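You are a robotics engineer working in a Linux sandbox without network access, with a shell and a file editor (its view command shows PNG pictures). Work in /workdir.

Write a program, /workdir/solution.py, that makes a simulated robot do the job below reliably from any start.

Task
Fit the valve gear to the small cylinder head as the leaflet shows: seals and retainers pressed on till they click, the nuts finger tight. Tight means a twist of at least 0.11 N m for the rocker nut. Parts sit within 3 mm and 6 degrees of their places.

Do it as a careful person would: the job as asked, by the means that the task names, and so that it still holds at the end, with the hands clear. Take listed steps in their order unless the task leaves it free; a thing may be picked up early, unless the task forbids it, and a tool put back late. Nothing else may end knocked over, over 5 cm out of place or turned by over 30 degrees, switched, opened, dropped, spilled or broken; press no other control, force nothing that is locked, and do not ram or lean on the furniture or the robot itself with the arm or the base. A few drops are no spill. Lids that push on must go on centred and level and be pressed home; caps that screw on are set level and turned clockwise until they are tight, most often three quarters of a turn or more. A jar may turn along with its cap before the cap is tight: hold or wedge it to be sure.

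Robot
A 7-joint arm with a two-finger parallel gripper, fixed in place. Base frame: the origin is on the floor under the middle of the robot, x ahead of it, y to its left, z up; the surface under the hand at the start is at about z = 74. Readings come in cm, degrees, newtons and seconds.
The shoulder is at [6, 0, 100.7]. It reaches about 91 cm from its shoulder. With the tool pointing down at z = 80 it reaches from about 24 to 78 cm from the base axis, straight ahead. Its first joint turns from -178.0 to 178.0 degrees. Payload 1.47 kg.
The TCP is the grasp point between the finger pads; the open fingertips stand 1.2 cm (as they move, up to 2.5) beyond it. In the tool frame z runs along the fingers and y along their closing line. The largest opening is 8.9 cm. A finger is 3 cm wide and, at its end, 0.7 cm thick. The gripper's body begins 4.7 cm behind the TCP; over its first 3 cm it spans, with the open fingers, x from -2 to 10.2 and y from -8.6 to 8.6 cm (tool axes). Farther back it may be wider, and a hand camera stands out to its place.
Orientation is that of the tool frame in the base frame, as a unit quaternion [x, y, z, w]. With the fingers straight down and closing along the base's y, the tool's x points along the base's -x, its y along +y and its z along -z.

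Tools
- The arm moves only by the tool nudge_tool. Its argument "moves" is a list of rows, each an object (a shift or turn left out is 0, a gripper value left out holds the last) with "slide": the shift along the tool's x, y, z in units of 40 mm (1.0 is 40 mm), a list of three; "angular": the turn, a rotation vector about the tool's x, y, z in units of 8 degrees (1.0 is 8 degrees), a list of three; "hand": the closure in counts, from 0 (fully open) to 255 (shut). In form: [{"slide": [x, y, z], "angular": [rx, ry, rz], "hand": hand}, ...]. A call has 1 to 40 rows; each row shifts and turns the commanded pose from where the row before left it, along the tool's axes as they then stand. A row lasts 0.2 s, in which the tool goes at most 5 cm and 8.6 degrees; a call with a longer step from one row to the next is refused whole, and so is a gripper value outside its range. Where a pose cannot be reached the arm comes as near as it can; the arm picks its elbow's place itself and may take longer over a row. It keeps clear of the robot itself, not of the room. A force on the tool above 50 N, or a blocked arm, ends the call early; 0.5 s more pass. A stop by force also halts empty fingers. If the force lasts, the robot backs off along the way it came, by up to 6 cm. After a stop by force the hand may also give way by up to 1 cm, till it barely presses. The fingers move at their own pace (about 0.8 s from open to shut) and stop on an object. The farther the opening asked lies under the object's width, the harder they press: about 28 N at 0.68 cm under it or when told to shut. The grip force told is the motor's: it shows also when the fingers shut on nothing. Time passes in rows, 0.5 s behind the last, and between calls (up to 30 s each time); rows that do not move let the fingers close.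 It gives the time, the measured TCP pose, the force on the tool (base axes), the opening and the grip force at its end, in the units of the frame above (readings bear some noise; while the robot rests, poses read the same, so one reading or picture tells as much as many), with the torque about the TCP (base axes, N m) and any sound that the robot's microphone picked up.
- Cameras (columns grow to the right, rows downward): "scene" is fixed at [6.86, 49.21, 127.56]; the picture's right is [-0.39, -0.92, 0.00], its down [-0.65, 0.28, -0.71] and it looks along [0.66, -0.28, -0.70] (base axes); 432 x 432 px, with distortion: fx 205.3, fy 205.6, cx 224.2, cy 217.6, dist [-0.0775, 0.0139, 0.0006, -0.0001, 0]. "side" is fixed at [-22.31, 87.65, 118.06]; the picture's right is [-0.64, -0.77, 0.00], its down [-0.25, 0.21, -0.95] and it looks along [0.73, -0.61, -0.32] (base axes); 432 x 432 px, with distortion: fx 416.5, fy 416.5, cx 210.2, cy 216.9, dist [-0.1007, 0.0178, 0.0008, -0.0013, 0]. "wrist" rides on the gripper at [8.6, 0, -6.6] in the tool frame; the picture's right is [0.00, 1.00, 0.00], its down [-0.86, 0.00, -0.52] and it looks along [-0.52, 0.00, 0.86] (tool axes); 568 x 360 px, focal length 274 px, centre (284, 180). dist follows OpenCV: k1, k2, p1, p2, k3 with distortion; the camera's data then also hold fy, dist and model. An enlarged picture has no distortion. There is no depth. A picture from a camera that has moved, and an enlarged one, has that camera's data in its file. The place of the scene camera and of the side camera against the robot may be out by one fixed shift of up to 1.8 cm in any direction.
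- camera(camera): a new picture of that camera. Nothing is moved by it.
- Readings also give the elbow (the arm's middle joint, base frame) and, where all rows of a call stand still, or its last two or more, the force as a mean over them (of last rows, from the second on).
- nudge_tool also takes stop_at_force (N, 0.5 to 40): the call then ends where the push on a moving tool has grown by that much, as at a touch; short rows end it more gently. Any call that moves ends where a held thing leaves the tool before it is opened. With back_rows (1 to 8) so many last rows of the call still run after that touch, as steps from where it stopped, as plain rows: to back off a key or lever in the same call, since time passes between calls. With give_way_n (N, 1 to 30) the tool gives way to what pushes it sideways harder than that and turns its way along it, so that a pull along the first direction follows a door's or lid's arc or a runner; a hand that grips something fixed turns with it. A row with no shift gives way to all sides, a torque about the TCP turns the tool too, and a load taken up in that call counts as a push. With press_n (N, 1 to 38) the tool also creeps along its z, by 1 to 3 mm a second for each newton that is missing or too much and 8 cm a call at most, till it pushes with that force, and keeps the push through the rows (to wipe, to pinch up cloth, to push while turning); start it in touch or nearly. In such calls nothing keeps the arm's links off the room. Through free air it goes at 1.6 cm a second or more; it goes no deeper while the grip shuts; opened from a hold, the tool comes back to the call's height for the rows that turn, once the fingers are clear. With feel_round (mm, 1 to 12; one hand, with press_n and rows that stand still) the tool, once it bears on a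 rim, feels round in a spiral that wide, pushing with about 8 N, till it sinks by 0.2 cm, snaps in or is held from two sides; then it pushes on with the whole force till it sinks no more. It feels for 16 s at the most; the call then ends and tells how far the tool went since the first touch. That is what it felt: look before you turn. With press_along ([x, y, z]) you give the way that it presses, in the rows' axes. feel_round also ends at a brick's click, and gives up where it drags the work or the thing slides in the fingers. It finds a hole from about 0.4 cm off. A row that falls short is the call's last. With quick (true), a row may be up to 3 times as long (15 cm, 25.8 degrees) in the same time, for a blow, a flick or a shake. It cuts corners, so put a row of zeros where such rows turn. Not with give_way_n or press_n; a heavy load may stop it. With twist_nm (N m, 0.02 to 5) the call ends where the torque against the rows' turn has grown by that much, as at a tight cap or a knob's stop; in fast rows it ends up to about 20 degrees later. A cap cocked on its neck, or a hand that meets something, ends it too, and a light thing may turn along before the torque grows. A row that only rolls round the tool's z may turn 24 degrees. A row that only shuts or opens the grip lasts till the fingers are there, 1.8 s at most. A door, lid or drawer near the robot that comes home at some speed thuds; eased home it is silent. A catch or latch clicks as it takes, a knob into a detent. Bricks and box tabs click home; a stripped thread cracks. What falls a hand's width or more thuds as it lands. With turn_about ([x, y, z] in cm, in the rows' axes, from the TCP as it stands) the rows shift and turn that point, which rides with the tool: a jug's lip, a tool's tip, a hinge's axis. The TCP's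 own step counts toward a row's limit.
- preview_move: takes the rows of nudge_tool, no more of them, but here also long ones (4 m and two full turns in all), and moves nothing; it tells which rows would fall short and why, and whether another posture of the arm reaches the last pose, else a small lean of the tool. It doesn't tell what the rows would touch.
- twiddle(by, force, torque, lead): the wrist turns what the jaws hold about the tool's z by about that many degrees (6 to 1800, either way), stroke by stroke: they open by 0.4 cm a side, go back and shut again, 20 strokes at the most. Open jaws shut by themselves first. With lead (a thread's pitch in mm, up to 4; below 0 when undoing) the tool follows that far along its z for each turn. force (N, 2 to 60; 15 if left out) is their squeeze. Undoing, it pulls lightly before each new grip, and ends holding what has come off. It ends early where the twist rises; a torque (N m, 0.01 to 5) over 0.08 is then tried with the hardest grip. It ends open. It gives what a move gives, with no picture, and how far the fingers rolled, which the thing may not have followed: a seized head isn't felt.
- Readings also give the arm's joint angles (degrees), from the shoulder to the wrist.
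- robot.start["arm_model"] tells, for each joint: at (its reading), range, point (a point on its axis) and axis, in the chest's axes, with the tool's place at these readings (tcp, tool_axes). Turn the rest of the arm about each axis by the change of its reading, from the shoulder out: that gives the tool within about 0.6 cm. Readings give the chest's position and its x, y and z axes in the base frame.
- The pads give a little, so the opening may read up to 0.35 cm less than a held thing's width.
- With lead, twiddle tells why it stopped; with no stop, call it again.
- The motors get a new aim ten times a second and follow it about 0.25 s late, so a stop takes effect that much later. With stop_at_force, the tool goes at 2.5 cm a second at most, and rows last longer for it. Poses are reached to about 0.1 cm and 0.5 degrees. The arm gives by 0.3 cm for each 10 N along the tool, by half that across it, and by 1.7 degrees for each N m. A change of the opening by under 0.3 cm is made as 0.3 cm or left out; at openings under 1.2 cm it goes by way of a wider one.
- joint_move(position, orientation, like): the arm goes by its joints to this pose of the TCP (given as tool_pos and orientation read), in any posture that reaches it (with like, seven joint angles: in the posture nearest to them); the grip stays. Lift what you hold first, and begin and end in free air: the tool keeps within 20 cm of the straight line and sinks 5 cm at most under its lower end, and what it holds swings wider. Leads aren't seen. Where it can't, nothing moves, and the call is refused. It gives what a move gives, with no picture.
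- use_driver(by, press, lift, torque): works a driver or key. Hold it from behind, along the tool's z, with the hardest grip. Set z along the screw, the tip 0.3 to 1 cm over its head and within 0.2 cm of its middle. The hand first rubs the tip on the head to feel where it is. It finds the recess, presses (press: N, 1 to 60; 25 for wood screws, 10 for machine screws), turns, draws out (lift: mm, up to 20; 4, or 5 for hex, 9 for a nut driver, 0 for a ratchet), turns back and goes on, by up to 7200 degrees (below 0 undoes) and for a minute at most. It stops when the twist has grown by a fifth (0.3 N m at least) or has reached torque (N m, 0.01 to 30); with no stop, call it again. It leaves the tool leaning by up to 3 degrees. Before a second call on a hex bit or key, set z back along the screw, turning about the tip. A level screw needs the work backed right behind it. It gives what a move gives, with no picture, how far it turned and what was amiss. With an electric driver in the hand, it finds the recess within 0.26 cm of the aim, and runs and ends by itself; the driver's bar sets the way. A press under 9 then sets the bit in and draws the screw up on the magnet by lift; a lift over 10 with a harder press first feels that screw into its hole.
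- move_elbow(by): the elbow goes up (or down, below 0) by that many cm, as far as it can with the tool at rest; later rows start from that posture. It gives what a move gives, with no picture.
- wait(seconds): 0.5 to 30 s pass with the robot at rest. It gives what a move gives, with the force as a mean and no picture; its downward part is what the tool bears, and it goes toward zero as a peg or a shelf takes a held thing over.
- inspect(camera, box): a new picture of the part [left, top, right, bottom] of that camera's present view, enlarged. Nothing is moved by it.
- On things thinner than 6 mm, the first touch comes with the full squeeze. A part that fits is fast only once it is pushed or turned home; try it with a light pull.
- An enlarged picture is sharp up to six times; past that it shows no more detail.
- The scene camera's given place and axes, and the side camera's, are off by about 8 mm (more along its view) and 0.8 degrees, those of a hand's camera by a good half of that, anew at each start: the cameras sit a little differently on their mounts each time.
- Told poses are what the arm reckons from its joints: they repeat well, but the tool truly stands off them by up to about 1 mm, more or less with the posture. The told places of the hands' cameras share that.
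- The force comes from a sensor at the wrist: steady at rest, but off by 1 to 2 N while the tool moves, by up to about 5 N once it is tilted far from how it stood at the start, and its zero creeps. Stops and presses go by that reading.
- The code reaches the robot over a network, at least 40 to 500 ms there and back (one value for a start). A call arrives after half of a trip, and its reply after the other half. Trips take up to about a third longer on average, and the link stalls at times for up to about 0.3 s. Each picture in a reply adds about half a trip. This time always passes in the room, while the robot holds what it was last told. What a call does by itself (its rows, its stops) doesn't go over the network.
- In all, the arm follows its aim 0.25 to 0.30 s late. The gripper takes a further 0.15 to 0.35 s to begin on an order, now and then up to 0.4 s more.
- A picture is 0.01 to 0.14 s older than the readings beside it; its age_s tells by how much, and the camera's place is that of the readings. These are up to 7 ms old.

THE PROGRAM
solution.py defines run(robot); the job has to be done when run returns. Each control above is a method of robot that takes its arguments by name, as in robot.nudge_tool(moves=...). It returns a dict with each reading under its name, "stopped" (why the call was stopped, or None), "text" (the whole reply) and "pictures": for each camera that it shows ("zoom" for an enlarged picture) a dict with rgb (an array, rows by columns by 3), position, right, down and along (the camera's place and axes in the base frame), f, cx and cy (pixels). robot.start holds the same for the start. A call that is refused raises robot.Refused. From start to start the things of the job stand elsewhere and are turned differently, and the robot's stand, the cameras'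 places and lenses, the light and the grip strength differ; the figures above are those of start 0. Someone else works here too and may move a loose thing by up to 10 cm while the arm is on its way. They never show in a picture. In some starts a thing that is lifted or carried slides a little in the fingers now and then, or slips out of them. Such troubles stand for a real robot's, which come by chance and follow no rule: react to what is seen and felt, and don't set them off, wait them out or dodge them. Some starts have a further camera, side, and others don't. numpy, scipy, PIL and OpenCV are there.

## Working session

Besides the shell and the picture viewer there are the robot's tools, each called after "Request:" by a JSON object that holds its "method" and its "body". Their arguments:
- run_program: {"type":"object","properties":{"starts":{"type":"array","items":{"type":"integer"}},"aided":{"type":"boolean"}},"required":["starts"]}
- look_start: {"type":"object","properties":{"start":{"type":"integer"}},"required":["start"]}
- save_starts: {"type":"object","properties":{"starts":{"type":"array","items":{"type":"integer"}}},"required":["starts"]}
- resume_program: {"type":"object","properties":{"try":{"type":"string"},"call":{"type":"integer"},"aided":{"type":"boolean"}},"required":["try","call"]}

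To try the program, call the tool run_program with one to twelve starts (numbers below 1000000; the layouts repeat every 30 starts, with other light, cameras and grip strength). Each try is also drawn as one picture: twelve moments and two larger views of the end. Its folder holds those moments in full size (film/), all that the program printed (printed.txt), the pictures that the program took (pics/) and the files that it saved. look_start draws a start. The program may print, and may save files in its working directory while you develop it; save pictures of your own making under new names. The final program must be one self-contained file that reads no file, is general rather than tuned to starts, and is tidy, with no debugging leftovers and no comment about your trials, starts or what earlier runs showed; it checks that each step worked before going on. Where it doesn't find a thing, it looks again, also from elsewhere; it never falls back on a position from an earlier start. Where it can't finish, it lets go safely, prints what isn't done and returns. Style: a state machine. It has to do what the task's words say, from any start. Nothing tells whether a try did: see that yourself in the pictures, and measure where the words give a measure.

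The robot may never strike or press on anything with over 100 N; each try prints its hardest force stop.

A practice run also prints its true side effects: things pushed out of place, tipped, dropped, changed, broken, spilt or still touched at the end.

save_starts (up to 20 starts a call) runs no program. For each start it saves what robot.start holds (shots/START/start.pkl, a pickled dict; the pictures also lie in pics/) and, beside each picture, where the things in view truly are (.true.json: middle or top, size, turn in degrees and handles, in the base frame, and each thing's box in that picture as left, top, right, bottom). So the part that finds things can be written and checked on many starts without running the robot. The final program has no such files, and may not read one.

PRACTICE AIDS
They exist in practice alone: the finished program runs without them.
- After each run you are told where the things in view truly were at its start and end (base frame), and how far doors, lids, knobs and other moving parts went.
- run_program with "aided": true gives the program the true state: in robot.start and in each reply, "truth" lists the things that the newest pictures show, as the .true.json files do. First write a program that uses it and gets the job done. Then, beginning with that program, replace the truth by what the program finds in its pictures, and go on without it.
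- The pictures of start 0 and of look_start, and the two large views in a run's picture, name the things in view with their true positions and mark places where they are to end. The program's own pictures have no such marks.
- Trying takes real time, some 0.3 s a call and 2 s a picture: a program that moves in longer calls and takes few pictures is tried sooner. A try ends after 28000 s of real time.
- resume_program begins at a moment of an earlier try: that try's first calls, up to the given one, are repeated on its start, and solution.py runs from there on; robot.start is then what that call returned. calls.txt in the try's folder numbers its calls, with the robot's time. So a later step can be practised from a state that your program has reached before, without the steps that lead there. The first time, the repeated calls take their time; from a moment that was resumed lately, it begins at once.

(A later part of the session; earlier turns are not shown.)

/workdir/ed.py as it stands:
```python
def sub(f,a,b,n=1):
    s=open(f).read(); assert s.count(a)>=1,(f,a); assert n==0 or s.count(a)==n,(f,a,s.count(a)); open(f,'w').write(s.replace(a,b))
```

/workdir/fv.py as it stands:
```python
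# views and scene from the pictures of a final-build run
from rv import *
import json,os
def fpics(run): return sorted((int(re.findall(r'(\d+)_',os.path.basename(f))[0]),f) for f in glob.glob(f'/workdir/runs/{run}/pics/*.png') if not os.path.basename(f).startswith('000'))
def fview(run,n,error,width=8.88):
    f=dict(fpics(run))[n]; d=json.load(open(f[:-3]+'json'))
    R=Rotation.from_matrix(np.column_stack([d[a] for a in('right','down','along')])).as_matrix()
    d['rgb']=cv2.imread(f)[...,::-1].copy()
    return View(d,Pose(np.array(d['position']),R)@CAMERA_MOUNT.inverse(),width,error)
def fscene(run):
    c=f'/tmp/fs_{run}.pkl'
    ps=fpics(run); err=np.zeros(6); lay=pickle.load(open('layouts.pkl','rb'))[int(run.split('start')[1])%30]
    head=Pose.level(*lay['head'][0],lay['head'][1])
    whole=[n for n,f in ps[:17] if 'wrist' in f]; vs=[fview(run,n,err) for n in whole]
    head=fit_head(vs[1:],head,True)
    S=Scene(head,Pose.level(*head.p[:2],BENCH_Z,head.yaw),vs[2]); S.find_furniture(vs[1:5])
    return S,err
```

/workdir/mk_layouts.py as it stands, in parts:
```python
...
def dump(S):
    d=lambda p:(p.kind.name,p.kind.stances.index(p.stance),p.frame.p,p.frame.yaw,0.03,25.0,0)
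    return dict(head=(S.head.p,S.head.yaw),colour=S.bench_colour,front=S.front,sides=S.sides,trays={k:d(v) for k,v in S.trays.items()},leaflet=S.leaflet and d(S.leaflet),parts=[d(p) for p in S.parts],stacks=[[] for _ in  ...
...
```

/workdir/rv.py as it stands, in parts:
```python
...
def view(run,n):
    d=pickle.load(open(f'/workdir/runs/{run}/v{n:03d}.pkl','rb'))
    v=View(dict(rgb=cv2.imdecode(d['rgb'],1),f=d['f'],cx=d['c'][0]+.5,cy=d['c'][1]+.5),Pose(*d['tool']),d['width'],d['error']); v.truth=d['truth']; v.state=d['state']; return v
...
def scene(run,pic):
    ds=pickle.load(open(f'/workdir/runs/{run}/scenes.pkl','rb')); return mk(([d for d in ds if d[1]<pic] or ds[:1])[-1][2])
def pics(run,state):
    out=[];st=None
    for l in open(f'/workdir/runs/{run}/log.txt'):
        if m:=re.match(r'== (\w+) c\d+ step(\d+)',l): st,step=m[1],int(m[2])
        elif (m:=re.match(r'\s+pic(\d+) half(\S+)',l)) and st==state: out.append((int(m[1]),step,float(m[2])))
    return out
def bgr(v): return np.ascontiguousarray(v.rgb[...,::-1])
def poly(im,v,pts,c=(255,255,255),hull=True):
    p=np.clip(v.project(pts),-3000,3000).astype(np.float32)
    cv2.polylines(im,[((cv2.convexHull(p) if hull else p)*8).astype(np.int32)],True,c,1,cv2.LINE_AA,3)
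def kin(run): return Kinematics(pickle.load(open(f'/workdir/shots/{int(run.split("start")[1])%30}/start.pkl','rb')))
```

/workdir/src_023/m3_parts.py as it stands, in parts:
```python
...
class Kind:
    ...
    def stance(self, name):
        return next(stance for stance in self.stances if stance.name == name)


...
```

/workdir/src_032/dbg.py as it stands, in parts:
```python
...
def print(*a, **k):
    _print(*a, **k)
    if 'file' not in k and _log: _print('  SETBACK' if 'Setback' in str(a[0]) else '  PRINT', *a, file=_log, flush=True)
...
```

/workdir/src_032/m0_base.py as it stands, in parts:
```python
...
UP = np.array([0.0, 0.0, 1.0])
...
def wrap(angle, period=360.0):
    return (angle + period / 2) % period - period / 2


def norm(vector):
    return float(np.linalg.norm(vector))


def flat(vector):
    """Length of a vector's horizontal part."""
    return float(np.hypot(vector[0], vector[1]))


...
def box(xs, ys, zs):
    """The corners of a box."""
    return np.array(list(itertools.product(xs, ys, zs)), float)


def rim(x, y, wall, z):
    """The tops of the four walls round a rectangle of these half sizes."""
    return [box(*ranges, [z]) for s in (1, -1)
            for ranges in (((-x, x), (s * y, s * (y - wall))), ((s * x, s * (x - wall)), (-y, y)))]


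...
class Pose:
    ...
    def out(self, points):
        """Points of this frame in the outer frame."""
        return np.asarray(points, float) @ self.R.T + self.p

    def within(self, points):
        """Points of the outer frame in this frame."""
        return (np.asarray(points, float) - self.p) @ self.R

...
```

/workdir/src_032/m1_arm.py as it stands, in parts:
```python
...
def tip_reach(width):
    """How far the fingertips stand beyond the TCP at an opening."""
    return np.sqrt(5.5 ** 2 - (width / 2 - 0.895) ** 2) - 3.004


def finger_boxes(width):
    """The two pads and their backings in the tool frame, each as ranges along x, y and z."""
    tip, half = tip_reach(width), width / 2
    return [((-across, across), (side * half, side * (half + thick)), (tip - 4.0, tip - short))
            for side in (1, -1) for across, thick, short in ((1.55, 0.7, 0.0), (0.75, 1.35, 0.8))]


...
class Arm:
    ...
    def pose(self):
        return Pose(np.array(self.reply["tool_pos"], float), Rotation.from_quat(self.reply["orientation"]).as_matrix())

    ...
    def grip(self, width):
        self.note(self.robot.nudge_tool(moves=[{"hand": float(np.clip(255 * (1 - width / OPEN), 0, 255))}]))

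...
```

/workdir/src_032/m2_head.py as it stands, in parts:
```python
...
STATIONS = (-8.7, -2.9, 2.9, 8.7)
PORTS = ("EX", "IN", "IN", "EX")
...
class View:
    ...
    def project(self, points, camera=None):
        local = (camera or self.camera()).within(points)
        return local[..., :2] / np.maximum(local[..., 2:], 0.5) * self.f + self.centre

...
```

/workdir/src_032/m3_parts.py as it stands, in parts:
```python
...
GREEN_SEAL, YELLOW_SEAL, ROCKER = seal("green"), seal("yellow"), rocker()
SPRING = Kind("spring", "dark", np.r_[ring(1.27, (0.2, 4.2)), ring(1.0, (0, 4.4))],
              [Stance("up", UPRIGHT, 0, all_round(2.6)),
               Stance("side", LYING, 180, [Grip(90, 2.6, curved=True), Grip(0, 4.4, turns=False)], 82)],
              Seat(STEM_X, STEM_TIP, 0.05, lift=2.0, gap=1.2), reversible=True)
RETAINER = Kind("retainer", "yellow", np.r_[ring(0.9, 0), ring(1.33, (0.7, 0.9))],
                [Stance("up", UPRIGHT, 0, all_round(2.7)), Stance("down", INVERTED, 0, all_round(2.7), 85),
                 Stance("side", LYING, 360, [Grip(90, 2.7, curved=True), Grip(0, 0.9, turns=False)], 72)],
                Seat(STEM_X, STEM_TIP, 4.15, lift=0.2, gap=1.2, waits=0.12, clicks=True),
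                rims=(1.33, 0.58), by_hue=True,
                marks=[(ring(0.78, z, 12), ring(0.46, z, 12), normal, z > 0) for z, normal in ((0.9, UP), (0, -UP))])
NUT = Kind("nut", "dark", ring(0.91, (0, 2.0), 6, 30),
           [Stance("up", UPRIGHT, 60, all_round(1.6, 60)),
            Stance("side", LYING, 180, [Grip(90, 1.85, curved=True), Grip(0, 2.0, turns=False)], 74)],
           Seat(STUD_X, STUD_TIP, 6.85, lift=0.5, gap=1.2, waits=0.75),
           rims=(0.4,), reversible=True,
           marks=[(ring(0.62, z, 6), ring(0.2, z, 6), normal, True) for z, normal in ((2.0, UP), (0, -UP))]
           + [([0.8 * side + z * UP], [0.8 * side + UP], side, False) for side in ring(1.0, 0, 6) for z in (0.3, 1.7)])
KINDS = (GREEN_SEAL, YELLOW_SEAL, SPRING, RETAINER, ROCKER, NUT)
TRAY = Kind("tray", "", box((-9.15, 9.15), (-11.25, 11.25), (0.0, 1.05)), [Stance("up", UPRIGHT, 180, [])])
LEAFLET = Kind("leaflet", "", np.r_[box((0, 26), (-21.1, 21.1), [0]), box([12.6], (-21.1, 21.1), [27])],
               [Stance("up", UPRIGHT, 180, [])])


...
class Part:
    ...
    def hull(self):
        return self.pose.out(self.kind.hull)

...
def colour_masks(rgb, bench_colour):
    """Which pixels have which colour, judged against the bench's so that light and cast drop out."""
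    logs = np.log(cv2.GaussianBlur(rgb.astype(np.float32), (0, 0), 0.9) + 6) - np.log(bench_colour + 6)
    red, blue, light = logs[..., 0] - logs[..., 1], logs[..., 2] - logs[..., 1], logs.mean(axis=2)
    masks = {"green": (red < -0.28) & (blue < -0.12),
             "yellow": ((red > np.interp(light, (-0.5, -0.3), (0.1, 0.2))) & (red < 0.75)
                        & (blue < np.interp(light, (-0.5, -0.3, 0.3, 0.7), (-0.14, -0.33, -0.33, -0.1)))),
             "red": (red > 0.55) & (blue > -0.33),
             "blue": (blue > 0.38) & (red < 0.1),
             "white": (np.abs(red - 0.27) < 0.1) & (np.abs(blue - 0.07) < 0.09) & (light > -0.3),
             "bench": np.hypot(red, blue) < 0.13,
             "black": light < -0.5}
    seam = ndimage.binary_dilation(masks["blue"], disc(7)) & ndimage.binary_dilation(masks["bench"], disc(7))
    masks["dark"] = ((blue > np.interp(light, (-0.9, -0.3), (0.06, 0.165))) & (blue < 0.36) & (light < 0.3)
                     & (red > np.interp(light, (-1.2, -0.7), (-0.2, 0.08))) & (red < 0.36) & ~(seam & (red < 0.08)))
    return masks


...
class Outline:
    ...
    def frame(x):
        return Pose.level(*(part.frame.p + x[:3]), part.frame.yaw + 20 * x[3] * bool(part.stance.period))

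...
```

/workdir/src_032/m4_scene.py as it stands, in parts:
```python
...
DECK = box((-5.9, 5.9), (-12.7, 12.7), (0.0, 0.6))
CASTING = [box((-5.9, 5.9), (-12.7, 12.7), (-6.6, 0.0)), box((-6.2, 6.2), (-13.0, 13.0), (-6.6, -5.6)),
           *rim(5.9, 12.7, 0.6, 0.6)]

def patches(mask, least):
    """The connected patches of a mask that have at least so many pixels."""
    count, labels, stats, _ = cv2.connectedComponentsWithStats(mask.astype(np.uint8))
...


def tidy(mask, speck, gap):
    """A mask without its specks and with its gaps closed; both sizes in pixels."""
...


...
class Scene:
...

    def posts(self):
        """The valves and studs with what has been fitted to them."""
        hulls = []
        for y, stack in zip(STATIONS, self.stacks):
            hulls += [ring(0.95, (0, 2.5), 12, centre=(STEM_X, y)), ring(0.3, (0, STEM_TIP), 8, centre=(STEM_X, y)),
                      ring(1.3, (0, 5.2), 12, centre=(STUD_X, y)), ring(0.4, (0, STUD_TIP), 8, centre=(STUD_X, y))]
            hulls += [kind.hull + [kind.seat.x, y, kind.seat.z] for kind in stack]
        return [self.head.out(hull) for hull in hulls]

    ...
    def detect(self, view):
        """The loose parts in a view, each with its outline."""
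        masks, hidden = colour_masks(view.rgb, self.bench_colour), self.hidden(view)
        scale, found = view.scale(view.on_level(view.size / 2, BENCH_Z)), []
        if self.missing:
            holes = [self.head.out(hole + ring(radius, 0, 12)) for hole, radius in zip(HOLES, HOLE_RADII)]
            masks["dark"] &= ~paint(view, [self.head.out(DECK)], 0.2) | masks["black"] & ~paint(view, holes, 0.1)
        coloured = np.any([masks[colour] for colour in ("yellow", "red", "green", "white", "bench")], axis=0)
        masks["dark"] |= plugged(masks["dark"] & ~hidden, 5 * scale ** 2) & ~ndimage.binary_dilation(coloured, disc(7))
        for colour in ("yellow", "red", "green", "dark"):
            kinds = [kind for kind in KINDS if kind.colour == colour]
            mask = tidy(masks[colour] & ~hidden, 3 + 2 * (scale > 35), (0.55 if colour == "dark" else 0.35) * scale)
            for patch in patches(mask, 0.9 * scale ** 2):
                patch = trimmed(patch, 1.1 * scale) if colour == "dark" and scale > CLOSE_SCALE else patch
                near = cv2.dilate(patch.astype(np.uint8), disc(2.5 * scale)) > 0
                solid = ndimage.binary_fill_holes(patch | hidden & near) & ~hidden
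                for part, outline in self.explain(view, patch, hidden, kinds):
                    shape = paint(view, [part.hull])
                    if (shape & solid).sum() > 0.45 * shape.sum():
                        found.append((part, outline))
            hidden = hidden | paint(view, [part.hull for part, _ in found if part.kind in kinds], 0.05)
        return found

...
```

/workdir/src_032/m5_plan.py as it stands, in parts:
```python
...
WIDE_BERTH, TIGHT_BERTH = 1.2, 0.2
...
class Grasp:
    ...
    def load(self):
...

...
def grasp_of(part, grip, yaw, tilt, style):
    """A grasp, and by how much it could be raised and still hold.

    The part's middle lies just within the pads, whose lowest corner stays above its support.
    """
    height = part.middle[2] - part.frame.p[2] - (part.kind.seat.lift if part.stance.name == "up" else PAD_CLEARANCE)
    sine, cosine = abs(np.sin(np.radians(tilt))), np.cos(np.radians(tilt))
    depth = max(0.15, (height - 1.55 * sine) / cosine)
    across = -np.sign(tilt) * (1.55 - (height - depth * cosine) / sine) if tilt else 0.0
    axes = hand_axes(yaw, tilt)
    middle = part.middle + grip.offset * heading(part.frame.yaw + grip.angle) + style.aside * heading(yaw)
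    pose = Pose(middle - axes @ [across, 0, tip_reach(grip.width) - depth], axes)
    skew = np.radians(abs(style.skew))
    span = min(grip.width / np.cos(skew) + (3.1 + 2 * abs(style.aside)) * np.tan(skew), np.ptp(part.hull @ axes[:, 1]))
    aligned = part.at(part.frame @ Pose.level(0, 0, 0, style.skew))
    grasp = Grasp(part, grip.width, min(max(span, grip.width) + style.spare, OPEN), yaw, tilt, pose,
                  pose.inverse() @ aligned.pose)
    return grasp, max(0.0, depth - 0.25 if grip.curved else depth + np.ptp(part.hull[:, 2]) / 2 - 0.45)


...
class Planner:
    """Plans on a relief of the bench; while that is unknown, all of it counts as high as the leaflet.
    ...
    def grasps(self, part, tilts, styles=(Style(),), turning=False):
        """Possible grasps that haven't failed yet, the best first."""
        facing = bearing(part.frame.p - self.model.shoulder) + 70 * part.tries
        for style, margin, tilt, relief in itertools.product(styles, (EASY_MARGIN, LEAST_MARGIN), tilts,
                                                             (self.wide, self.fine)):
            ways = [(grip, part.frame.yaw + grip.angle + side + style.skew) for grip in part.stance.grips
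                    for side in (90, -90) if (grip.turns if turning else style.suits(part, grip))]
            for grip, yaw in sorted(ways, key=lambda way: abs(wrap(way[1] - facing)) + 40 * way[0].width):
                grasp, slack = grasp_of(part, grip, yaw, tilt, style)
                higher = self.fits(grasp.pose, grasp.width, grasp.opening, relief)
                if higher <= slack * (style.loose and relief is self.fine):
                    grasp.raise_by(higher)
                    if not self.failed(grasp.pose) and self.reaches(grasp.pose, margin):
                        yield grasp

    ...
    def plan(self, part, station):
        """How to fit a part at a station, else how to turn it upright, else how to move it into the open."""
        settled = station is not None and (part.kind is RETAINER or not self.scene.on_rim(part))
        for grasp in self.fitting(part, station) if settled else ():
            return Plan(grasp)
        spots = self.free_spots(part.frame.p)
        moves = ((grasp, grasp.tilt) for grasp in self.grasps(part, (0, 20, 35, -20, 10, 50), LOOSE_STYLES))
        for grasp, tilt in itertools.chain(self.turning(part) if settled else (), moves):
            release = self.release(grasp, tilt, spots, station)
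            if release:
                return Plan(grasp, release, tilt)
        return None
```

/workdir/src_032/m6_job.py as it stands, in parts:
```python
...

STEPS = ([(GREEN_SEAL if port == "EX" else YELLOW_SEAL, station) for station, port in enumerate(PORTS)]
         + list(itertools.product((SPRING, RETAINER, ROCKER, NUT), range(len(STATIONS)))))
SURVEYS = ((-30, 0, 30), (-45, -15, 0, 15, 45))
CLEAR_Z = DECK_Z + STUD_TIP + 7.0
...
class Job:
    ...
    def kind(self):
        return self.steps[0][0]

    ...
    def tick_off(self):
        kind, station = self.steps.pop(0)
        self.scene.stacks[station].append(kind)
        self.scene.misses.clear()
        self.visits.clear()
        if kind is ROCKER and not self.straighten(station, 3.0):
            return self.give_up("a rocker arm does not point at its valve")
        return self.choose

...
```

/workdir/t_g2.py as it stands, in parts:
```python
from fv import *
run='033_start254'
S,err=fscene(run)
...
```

```bash
cd /workdir && export OMP_NUM_THREADS=1 OPENBLAS_NUM_THREADS=1 && cat > t_g4.py <<'E'
from fv import *
ims=[]
for run,ns,P in (('033_start243',(880,883,994,997,1046,1049,1063,1116),(7.5,7)),('033_start254',(936,947,960,974),(9,-1))):
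    S,err=fscene(run)
    for i in range(4): S.stacks[i]=[GREEN_SEAL,SPRING,RETAINER,ROCKER]+[NUT]*(i<2)
    K=kin(run); P=S.head.out([*P,-5.8])
    for tr,n in enumerate(ns):
        v=fview(run,n,err); im=np.clip(bgr(v)*2.5,0,255).astype(np.uint8)
        ps=[p for p,_ in S.detect(v) if flat(p.frame.p-P)<3.5]
        for h in CASTING[:2]: poly(im,v,S.head.out(h),(0,0,255))
        if ps:
            p=ps[0]; p.tries=tr//2; S.parts=[p]; poly(im,v,p.hull,(0,255,255))
            print(n,p.kind.name,p.stance.name,S.head.within(p.frame.p),round(wrap(p.frame.yaw-S.head.yaw,180)),round(p.misfit,2),p.sure)
            for b in (WIDE_BERTH,TIGHT_BERTH):
                pl=Planner(K,S,p,b).plan(p,3)
                if pl:
                    g=pl.grasp; print('    ',b,g.width,round(g.opening,1),round(wrap(g.yaw-S.head.yaw)),g.tilt,S.head.within(g.pose.p),'held mid',g.held.out(UP),'tip',round(tip_reach(g.width),2))
                    for r in finger_boxes(g.opening)[::2]: poly(im,v,g.pose.out(box(r[0],r[1],r[2][1:])),(255,0,255))
                    break
                else: print('    ',b,None)
        else: print(n,'nothing')
        px=v.project(P); c=cv2.resize(cv2.getRectSubPix(im,(260,260),(float(px[0]),float(px[1]))),(420,420)); cv2.putText(c,str(n),(4,18),0,.6,(255,255,255),2); ims.append(c)
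cv2.imwrite('v/g4.png',np.vstack([np.hstack(ims[i:i+4]) for i in range(0,len(ims),4)]))
E
python3 t_g4.py
```

```text
880 nut side [ 9.11  8.35 -6.58] 4 0.1 True
     1.2 None
     0.2 1.85 3.2 4 0 [10.    8.41 -3.96] held mid [-0.9   0.    1.84] tip 2.5
883 nut side [ 9.19  8.4  -6.58] -1 0.05 True
     1.2 1.85 4.0 -141 20 [10.48  9.45 -3.58] held mid [0.81 0.   2.65] tip 2.5
994 nut side [ 8.57  7.86 -6.58] 11 0.06 True
     1.2 None
     0.2 1.85 3.7 31 -20 [ 9.99  8.72 -3.58] held mid [-0.81  0.    2.65] tip 2.5
997 nut side [ 8.61  7.91 -6.58] 12 0.04 True
     1.2 None
     0.2 1.85 3.7 32 -20 [10.02  8.8  -3.58] held mid [-0.81 -0.    2.65] tip 2.5
1046 nut side [ 8.59  6.58 -6.58] 6 0.07 True
     1.2 None
     0.2 None
1049 nut side [ 8.64  6.62 -6.59] 4 0.05 True
     1.2 None
     0.2 None
1063 spring up [ 7.79  6.02 -6.59] 0 0.17 False
     1.2 2.6 3.9 0 0 [ 8.69  6.03 -0.67] held mid [-0.9   0.    4.92] tip 2.48
1116 spring up [ 7.84  6.   -6.58] 0 0.18 False
     1.2 2.6 3.9 0 0 [ 8.74  6.   -0.67] held mid [-0.9   0.    4.91] tip 2.48
936 nut side [ 9.1  -1.2  -6.59] -79 0.09 True
     1.2 2.0 3.3 11 -20 [ 8.97 -1.22 -3.51] held mid [0.91 0.   2.11] tip 2.49
947 nut side [ 9.09 -1.23 -6.59] -80 0.04 False
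     1.2 2.0 3.3 10 -20 [ 8.96 -1.25 -3.51] held mid [0.91 0.   2.11] tip 2.49
960 nut side [ 8.51 -0.64 -6.59] -48 0.2 True
     1.2 1.85 3.7 -28 -20 [ 9.98 -1.43 -3.58] held mid [-0.81  0.    2.65] tip 2.5
974 spring up [ 7.77 -0.46 -6.59] -45 0.2 False
     1.2 2.6 3.9 0 0 [ 8.67 -0.46 -0.67] held mid [-0.9  -0.    4.92] tip 2.48
```

View /workdir/v/g4.png

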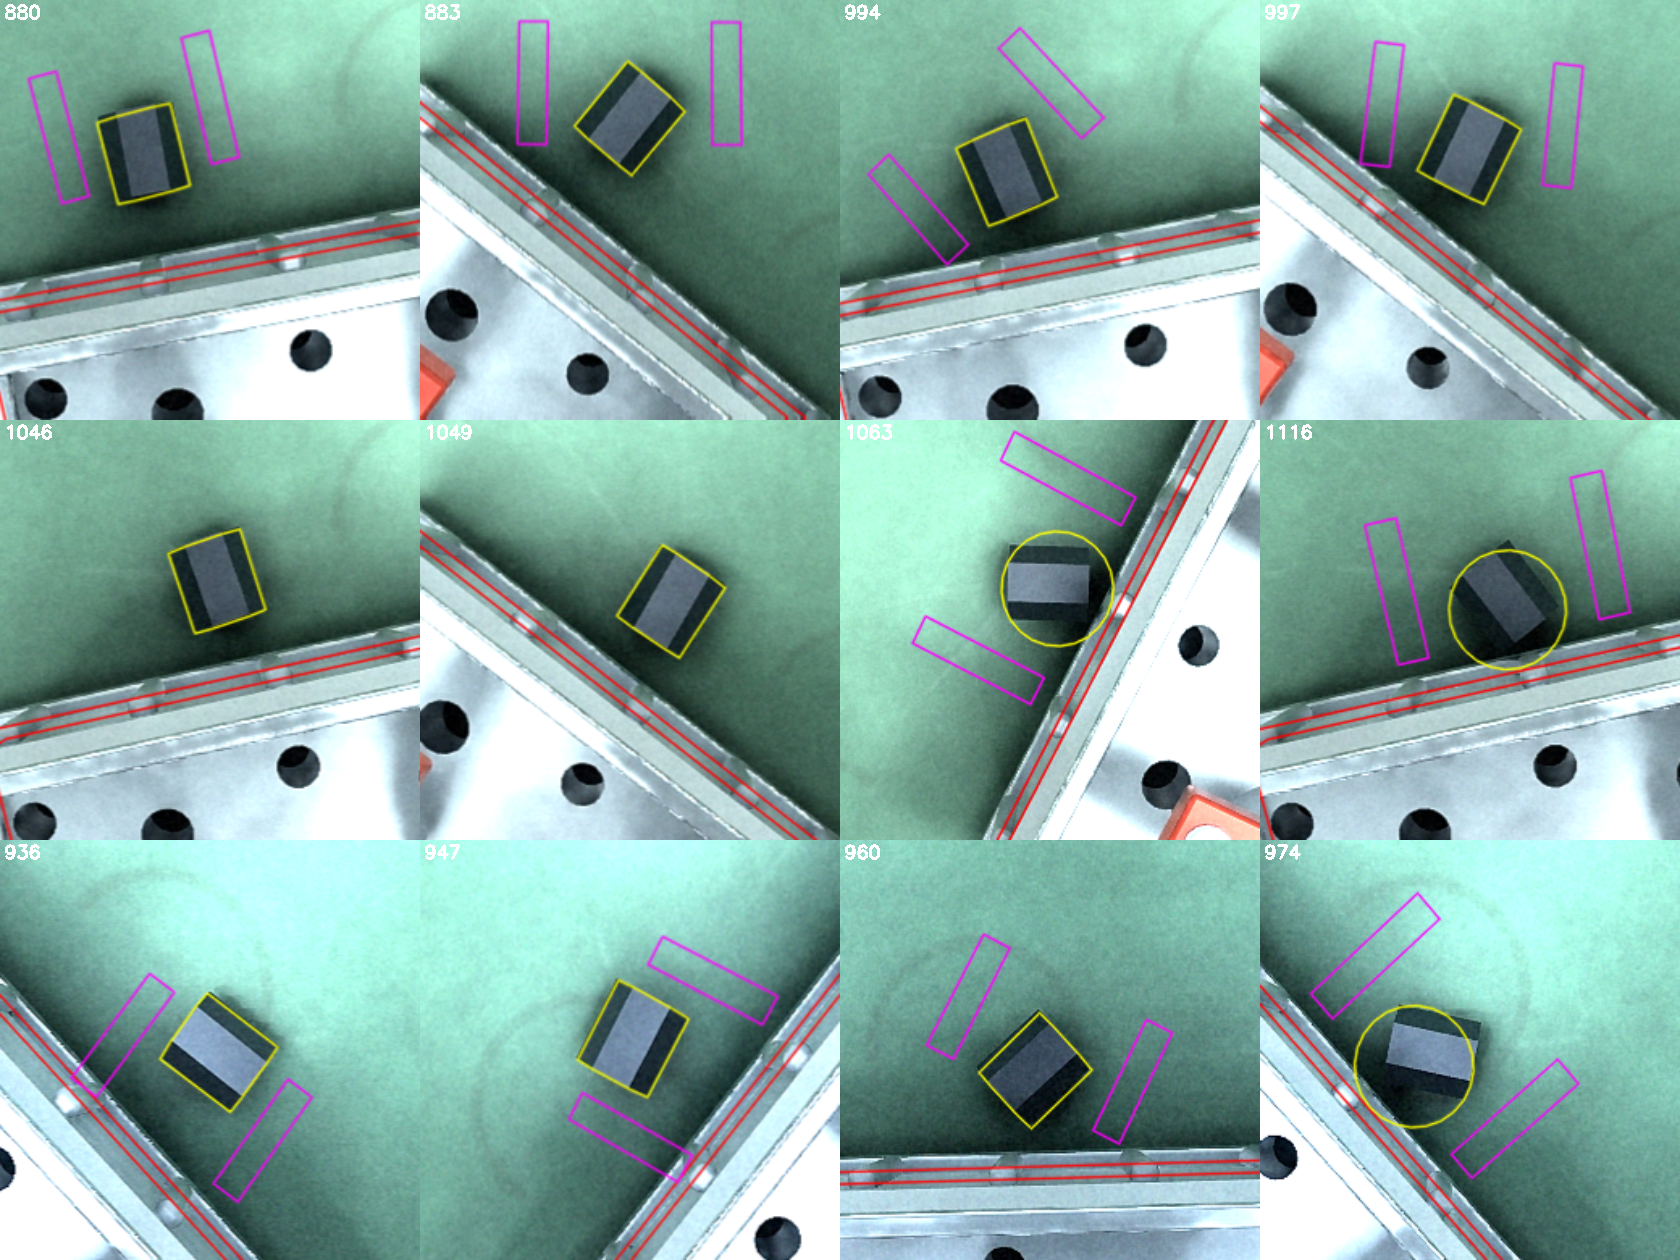

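```bash
cd /workdir && export OMP_NUM_THREADS=1 OPENBLAS_NUM_THREADS=1 && cat > t_g5.py <<'E'
from fv import *
ims=[]
for run,ns,P in (('033_start243',(1049,1063,1116),(7.9,6)),('033_start254',(960,974,1049),(8.3,-0.6))):
    S,err=fscene(run); P=S.head.out([*P,-5.8]); print(S.bench_colour)
    for n in ns:
        v=fview(run,n,err); px=v.project(P)
        def crop(im): return cv2.resize(cv2.getRectSubPix(im,(140,140),(float(px[0]),float(px[1]))),(280,280),interpolation=cv2.INTER_NEAREST)
        col=[crop(np.clip(bgr(v)*4.0,0,255).astype(np.uint8))]
        m=colour_masks(v.rgb,S.bench_colour); col.append(crop(np.dstack([m['dark']*255]*3).astype(np.uint8)))
        for sg in (0.9,2.0):
            lg=np.log(cv2.GaussianBlur(v.rgb.astype(np.float32),(0,0),sg)/S.bench_colour+0.06)
            b=lg[...,2]-lg[...,1]
            col.append(crop(cv2.applyColorMap(np.clip((b+0.1)/0.4*255,0,255).astype(np.uint8),cv2.COLORMAP_TURBO)))
        r=lg[...,0]-lg[...,1]
        col.append(crop(cv2.applyColorMap(np.clip((r+0.1)/0.4*255,0,255).astype(np.uint8),cv2.COLORMAP_TURBO)))
        ims.append(np.vstack(col))
cv2.imwrite('v/g5.png',np.hstack(ims))
# the head's sides
ims=[]
for run,ns in (('033_start243',(880,1063,864,954,872)),('033_start254',(936,))):
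    S,err=fscene(run)
    for n in ns:
        v=fview(run,n,err); im=cv2.resize(np.clip(bgr(v)*1.8,0,255).astype(np.uint8),None,fx=1.5,fy=1.5,interpolation=cv2.INTER_CUBIC); v.f*=1.5; v.centre=(v.centre+.5)*1.5-.5
        for (x,y,z),c in (((6.65,13.45,-6.55),(0,0,255)),((5.9,12.7,0),(0,255,255))):
            poly(im,v,S.head.out([[-x,-y,z],[x,-y,z],[x,y,z],[-x,y,z]]),c,False)
        ims.append(im)
cv2.imwrite('v/g6.png',np.vstack([np.hstack(ims[i:i+2]) for i in range(0,len(ims),2)]))
E
python3 t_g5.py
```

```text
[ 71.34 103.94  90.72]
[ 71.98 108.41 100.04]
```

View /workdir/v/g5.png

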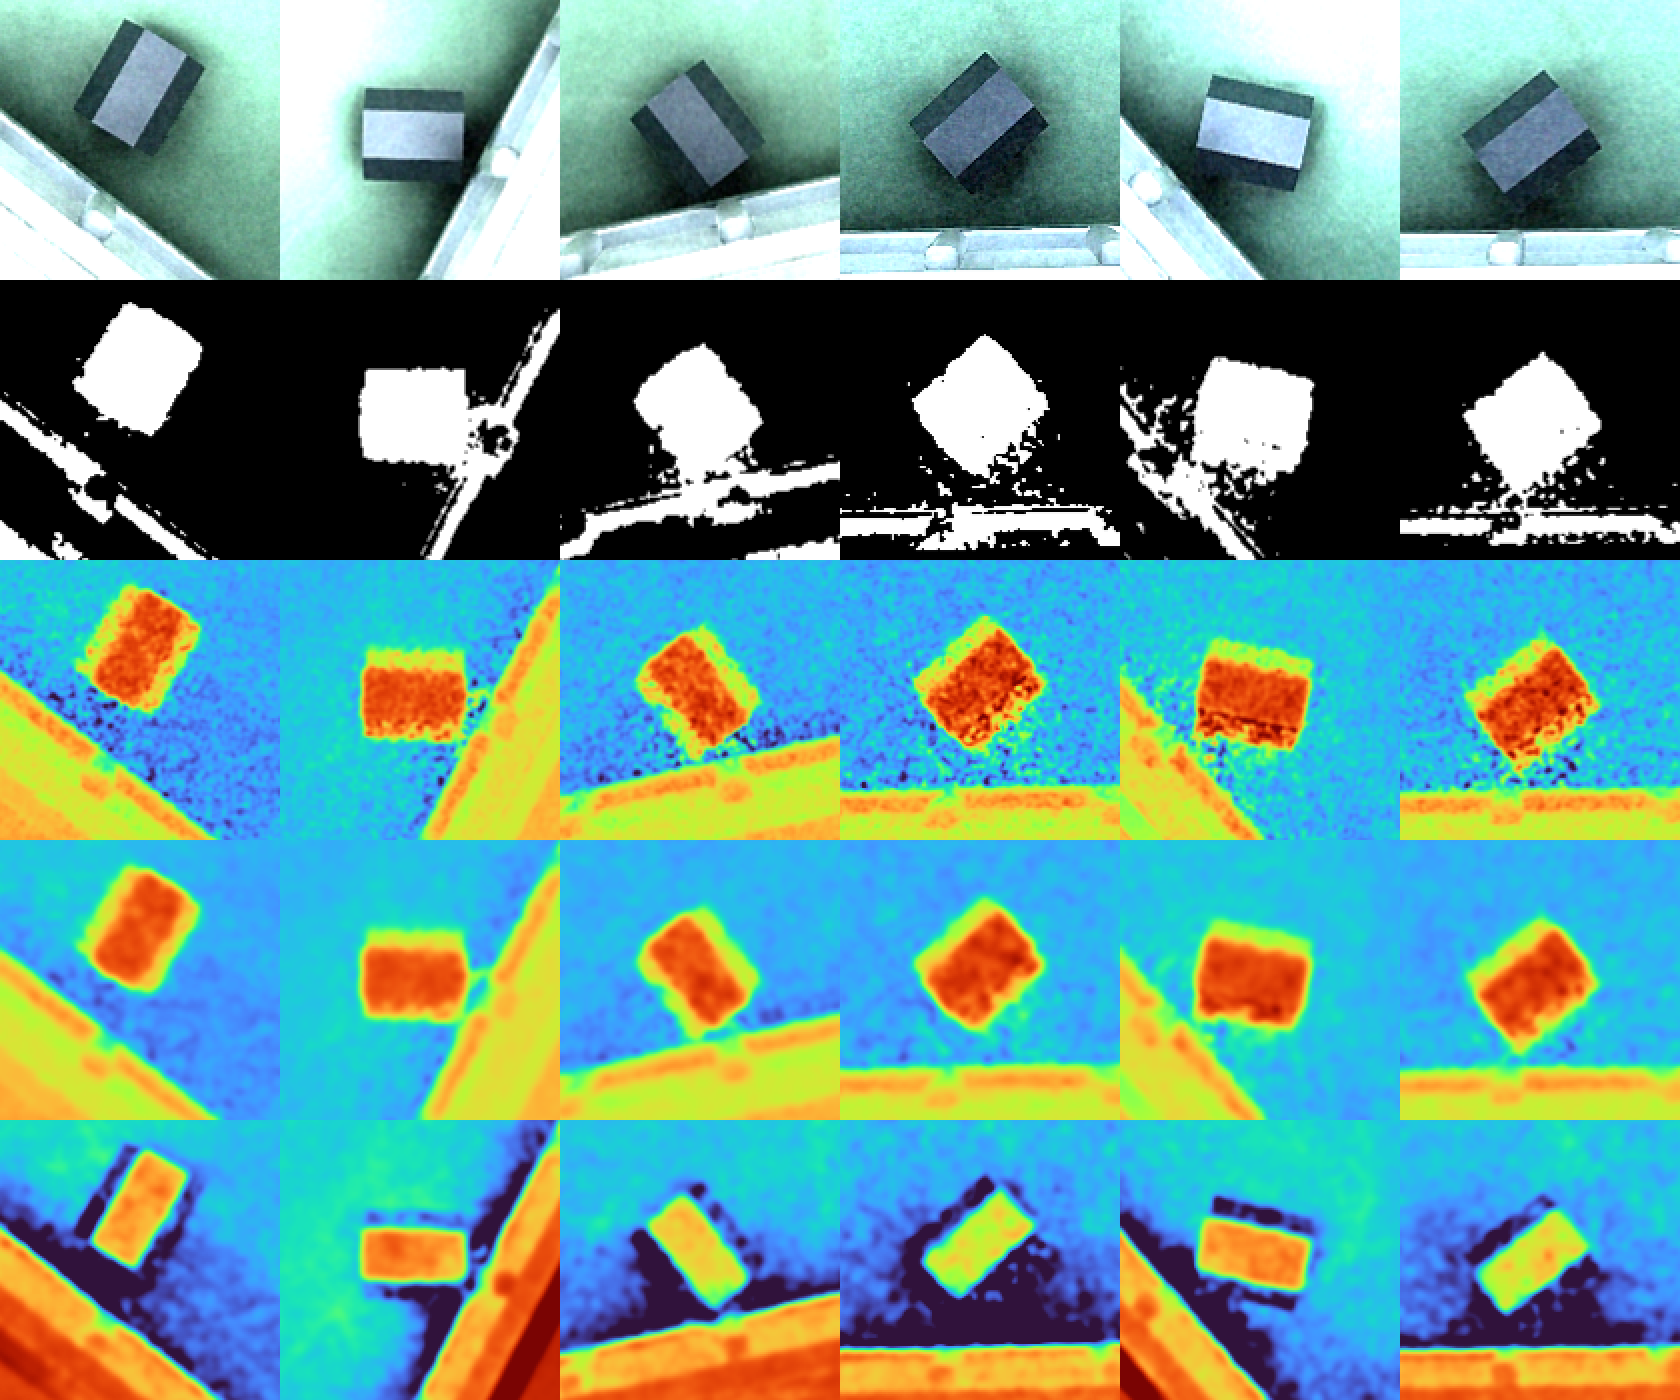

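View /workdir/v/g6.png

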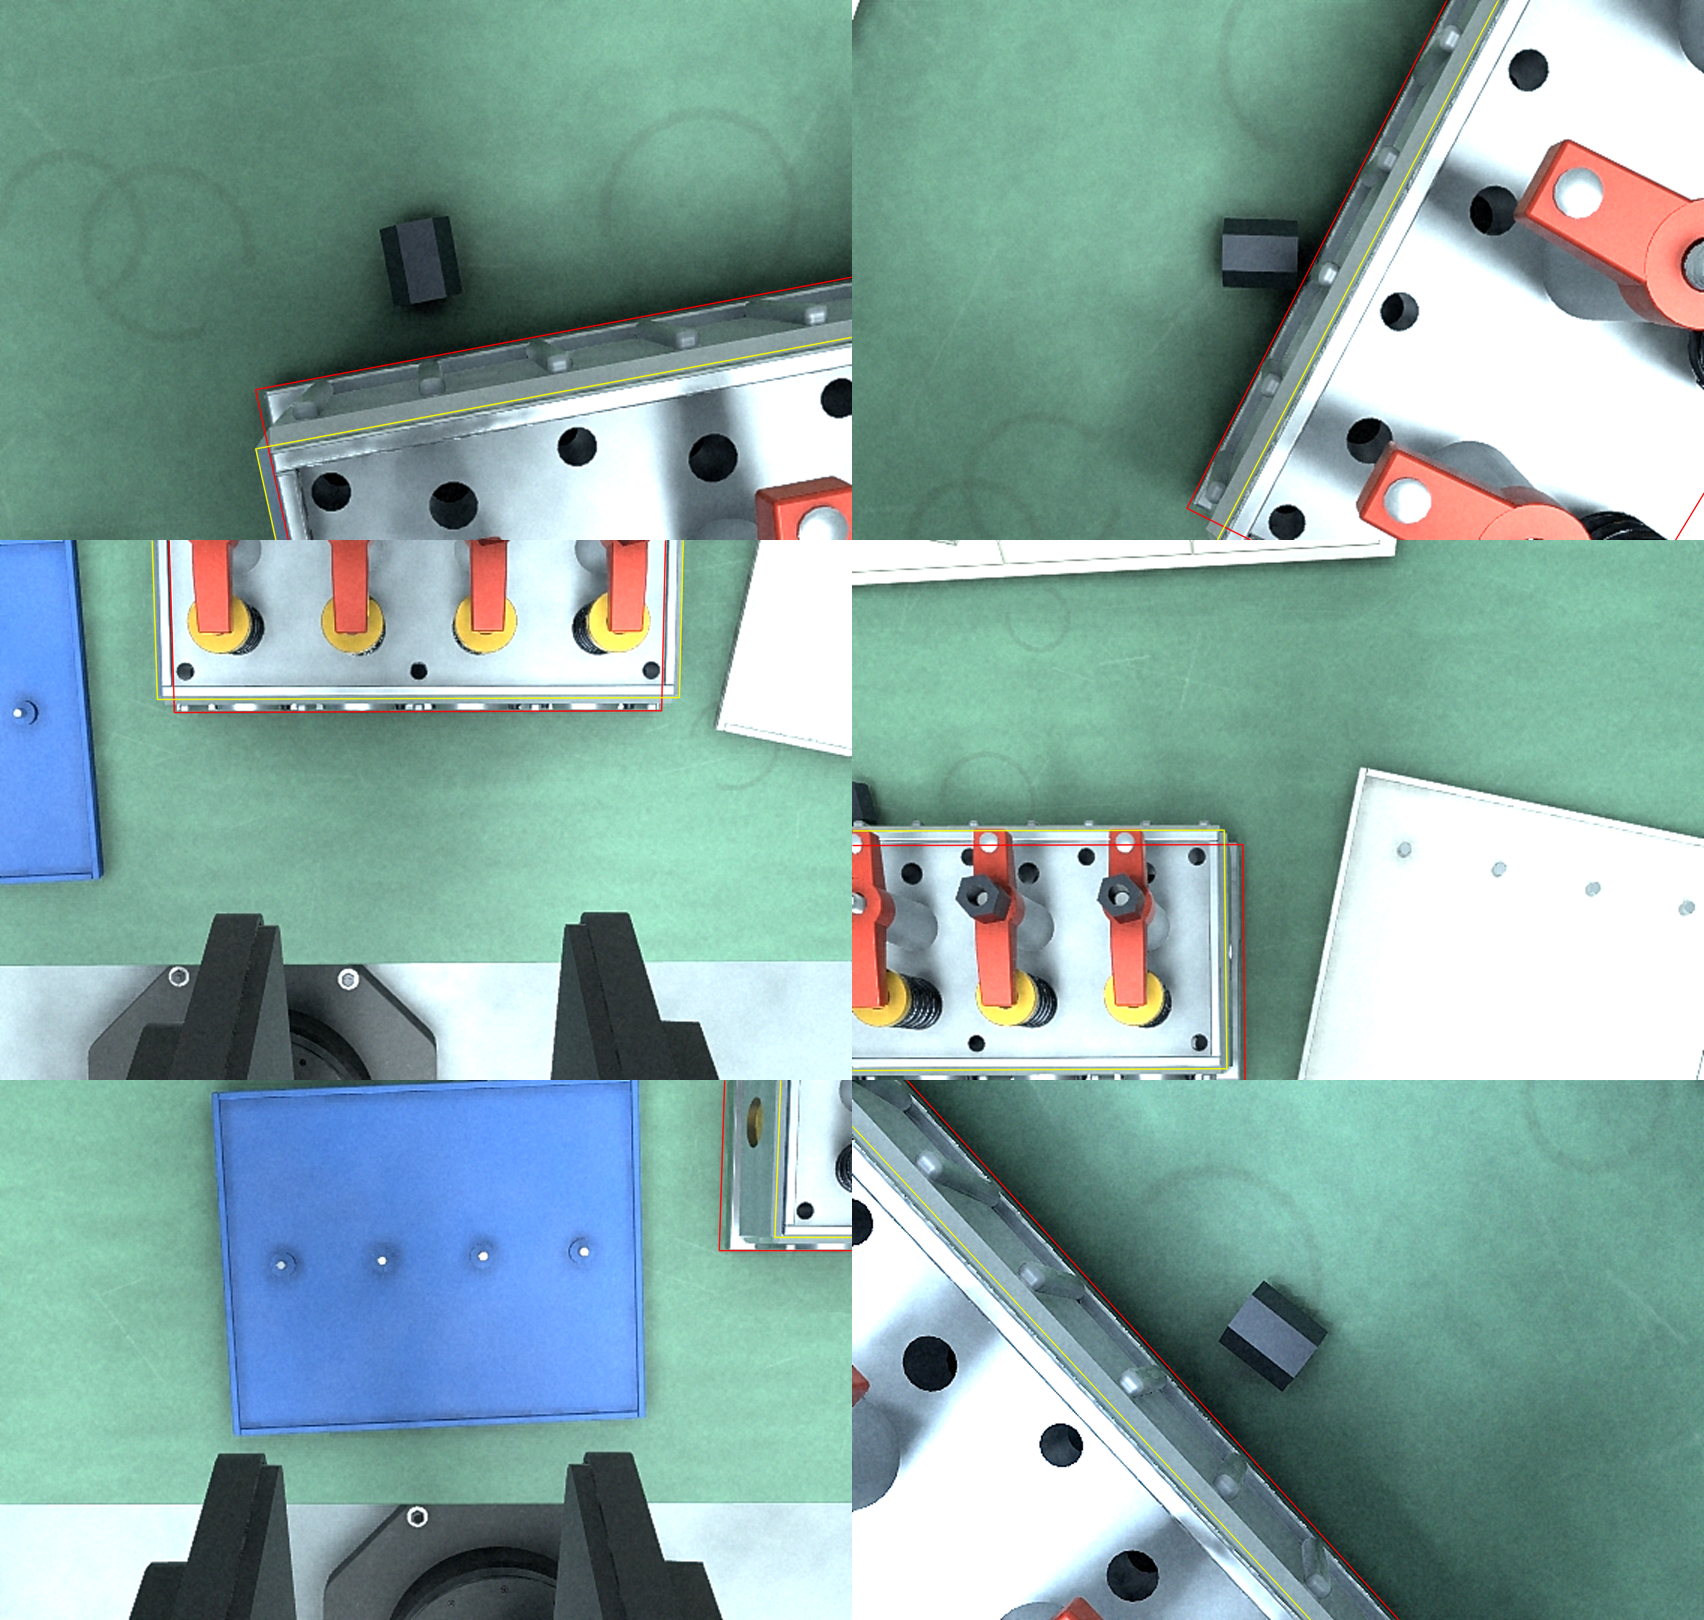

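```bash
cd /workdir && export OMP_NUM_THREADS=1 OPENBLAS_NUM_THREADS=1 && cat ed.py && cp -r src src_033 && cat > /tmp/e1.py <<'E'
from ed import sub
sub('src/m3_parts.py','''    masks["dark"] = ((blue > np.interp(light, (-0.9, -0.3), (0.06, 0.165))) & (blue < 0.36) & (light < 0.3)
                     & (red > np.interp(light, (-1.2, -0.7), (-0.2, 0.08))) & (red < 0.36) & ~(seam & (red < 0.08)))
''','''    smooth = np.log(cv2.GaussianBlur(rgb.astype(np.float32), (0, 0), 2.0) / bench_colour + 0.06)
    shadow = (smooth.mean(axis=2) < SHADOW[0]) & (smooth[..., 2] - smooth[..., 1] < SHADOW[1])
    masks["dark"] = ((blue > np.interp(light, (-0.9, -0.3), (0.06, 0.165))) & (blue < 0.36) & (light < 0.3) & ~shadow
                     & (red > np.interp(light, (-1.2, -0.7), (-0.2, 0.08))) & (red < 0.36) & ~(seam & (red < 0.08)))
''')
sub('src/m3_parts.py','''KINDS = (GREEN_SEAL, YELLOW_SEAL, SPRING, RETAINER, ROCKER, NUT)
''','''KINDS = (GREEN_SEAL, YELLOW_SEAL, SPRING, RETAINER, ROCKER, NUT)
STEPS = ([(GREEN_SEAL if port == "EX" else YELLOW_SEAL, station) for station, port in enumerate(PORTS)]
         + list(itertools.product((SPRING, RETAINER, ROCKER, NUT), range(len(STATIONS)))))
SHADOW = [-1.2, 0.07]
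''')
sub('src/m6_job.py','''STEPS = ([(GREEN_SEAL if port == "EX" else YELLOW_SEAL, station) for station, port in enumerate(PORTS)]
         + list(itertools.product((SPRING, RETAINER, ROCKER, NUT), range(len(STATIONS)))))
''','')
sub('src/m4_scene.py','''CASTING = [box((-5.9, 5.9), (-12.7, 12.7), (-6.6, 0.0)), box((-6.2, 6.2), (-13.0, 13.0), (-6.6, -5.6)),
           *rim(5.9, 12.7, 0.6, 0.6)]''','''CASTING = [box((-6.0, 6.0), (-12.7, 12.7), (-6.6, 0.0)), box((-6.45, 6.45), (-12.3, 12.3), (-6.6, -1.2)),
           box((-6.5, 6.5), (-13.3, 13.3), (-6.6, -5.6)), *rim(5.9, 12.7, 0.6, 0.6)]''')
sub('src/m4_scene.py','''    def posts(self):''','''    def loose_kinds(self):
        """The kinds of which some are still to be fitted."""
        return {kind for kind, station in STEPS if kind not in self.stacks[station]}

    def posts(self):''')
sub('src/m4_scene.py','''            kinds = [kind for kind in KINDS if kind.colour == colour]
            mask = tidy(masks[colour] & ~hidden, 3 + 2 * (scale > 35), (0.55 if colour == "dark" else 0.35) * scale)
            for patch in patches(mask, 0.9 * scale ** 2):''','''            kinds = [kind for kind in KINDS if kind.colour == colour and kind in self.loose_kinds()]
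            mask = tidy(masks[colour] & ~hidden, 3 + 2 * (scale > 35), (0.55 if colour == "dark" else 0.35) * scale)
            for patch in patches(mask, 0.9 * scale ** 2) if kinds else ():''')
sub('src/m6_job.py','''        self.scene.stacks[station].append(kind)
''','''        self.scene.stacks[station].append(kind)
        for part in self.scene.parts:
            if part.kind not in self.scene.loose_kinds():
                part.sure, part.misfit = False, np.inf
''')
sub('src/m5_plan.py','''    """A grasp, and by how much it could be raised and still hold.
''','''    """A grasp, and by how much it could be raised and still hold; below 0 it would miss the part.
''')
sub('src/m5_plan.py','''    return grasp, max(0.0, depth - 0.25 if grip.curved else depth + np.ptp(part.hull[:, 2]) / 2 - 0.45)
''','''    slack = max(0.0, depth - 0.2 if grip.curved else depth + np.ptp(part.hull[:, 2]) / 2 - 0.45)
    on_arm = part.kind is ROCKER and grip.width < 3
    return grasp, slack + (0.0 if on_arm else min(0.0, style.aside * np.sign(tilt) * sine))
''')
sub('src/m5_plan.py','''                if higher <= slack * (style.loose and relief is self.fine):
''','''                if 0 <= slack and higher <= slack * (style.loose and relief is self.fine):
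''')
sub('src/m5_plan.py','(0, 20, 35, -20, 10, 50)','(0, 20, 35, -20, 10, -10, 50)')
E
PYTHONPATH=. python3 /tmp/e1.py && cat > t_dkreg.py <<'E'
# dark-part regression: old mask (SHADOW off) against thresholds
from rv import *
import os,rv
k,n=int(sys.argv[1]),int(sys.argv[2]); out={}
runs=sorted(os.path.basename(d) for d in glob.glob('runs/032_*')+glob.glob('runs/030_*'))
for run in runs[k::n]:
    ps=[p for p in pics(run,'examine') if 4<=p[1]<8 or p[1]>=16][::5]+[p for p in pics(run,'pick') if 4<=p[1]<8 or p[1]>=16][::6]+[p for p in pics(run,'survey') if p[2]>0][1:2]
    for pic,step,half in ps:
        try: v=view(run,pic); S=scene(run,pic)
        except Exception as e: continue
        S.loose_kinds=lambda:{SPRING,NUT}
        for th in (-9,0.07):
            SHADOW[1]=th
            out[run,pic,th]=[(p.kind.name,p.stance.name,p.frame.p.round(2).tolist(),round(p.frame.yaw,1),round(p.misfit,3),p.sure) for p,o in S.detect(v)]
pickle.dump(out,open(f'/tmp/dk{k}.pkl','wb')); print(len(out))
E
(time python3 t_dkreg.py 0 2) 2>&1 | grep -v "^$\|user\|sys" & python3 t_dkreg.py 1 2; wait; cat > t_dkcmp.py <<'E'
import pickle,numpy as np
A={**pickle.load(open('/tmp/dk0.pkl','rb')),**pickle.load(open('/tmp/dk1.pkl','rb'))}
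ds=[]
for k in A:
    if k[2]!=-9: continue
    a,b=list(A[k]),list(A[k[0],k[1],0.07])
    for p in a[:]:
        m=[q for q in b if q[:2]==p[:2] and np.linalg.norm(np.subtract(p[2],q[2]))<0.2]
        if m: a.remove(p); b.remove(m[0]); ds.append((np.linalg.norm(np.subtract(p[2],m[0][2])),m[0][4]-p[4],p[:2]))
    if a or b: print(k[:2],a,'->',b)
for name in sorted({d[2] for d in ds}):
    d=np.array([x[:2] for x in ds if x[2]==name]); print(name,len(d),np.percentile(d[:,0],[50,90,99,100]).round(3),d[:,1].mean().round(4),d[:,1].max().round(3))
E
python3 t_dkcmp.py
```

```text
def sub(f,a,b,n=1):
    s=open(f).read(); assert s.count(a)>=1,(f,a); assert n==0 or s.count(a)==n,(f,a,s.count(a)); open(f,'w').write(s.replace(a,b))
144
146
real	0m24.631s
('032_start227', 104) [('nut', 'up', [55.55, -38.84, 74.0], -7.3, 0.027, True)] -> [('nut', 'up', [55.25, -38.57, 73.99], 11.6, 0.283, True)]
('032_start229', 178) [('nut', 'up', [67.24, -1.64, 74.0], -0.9, 0.07, True)] -> [('nut', 'up', [67.03, -1.55, 73.99], -5.9, 0.187, True)]
('032_start236', 117) [('nut', 'up', [55.24, -39.15, 73.99], -8.0, 0.067, True)] -> [('nut', 'up', [54.95, -38.93, 73.99], 19.0, 0.249, True)]
('032_start224', 106) [('nut', 'up', [62.17, 28.05, 74.0], -3.3, 0.018, True)] -> [('nut', 'up', [61.98, 27.94, 73.99], -7.5, 0.157, True)]
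('032_start237', 110) [('nut', 'up', [53.16, 11.22, 73.99], 20.7, 0.096, True)] -> [('nut', 'up', [52.88, 11.34, 73.99], -10.6, 0.222, True)]
('nut', 'side') 104 [0.    0.02  0.073 0.082] 0.0014 0.045
('nut', 'up') 26 [0.    0.033 0.13  0.158] 0.0098 0.073
('spring', 'side') 3 [0.    0.057 0.069 0.071] -0.001 0.016
('spring', 'up') 45 [0.    0.01  0.069 0.112] -0.0001 0.016
```

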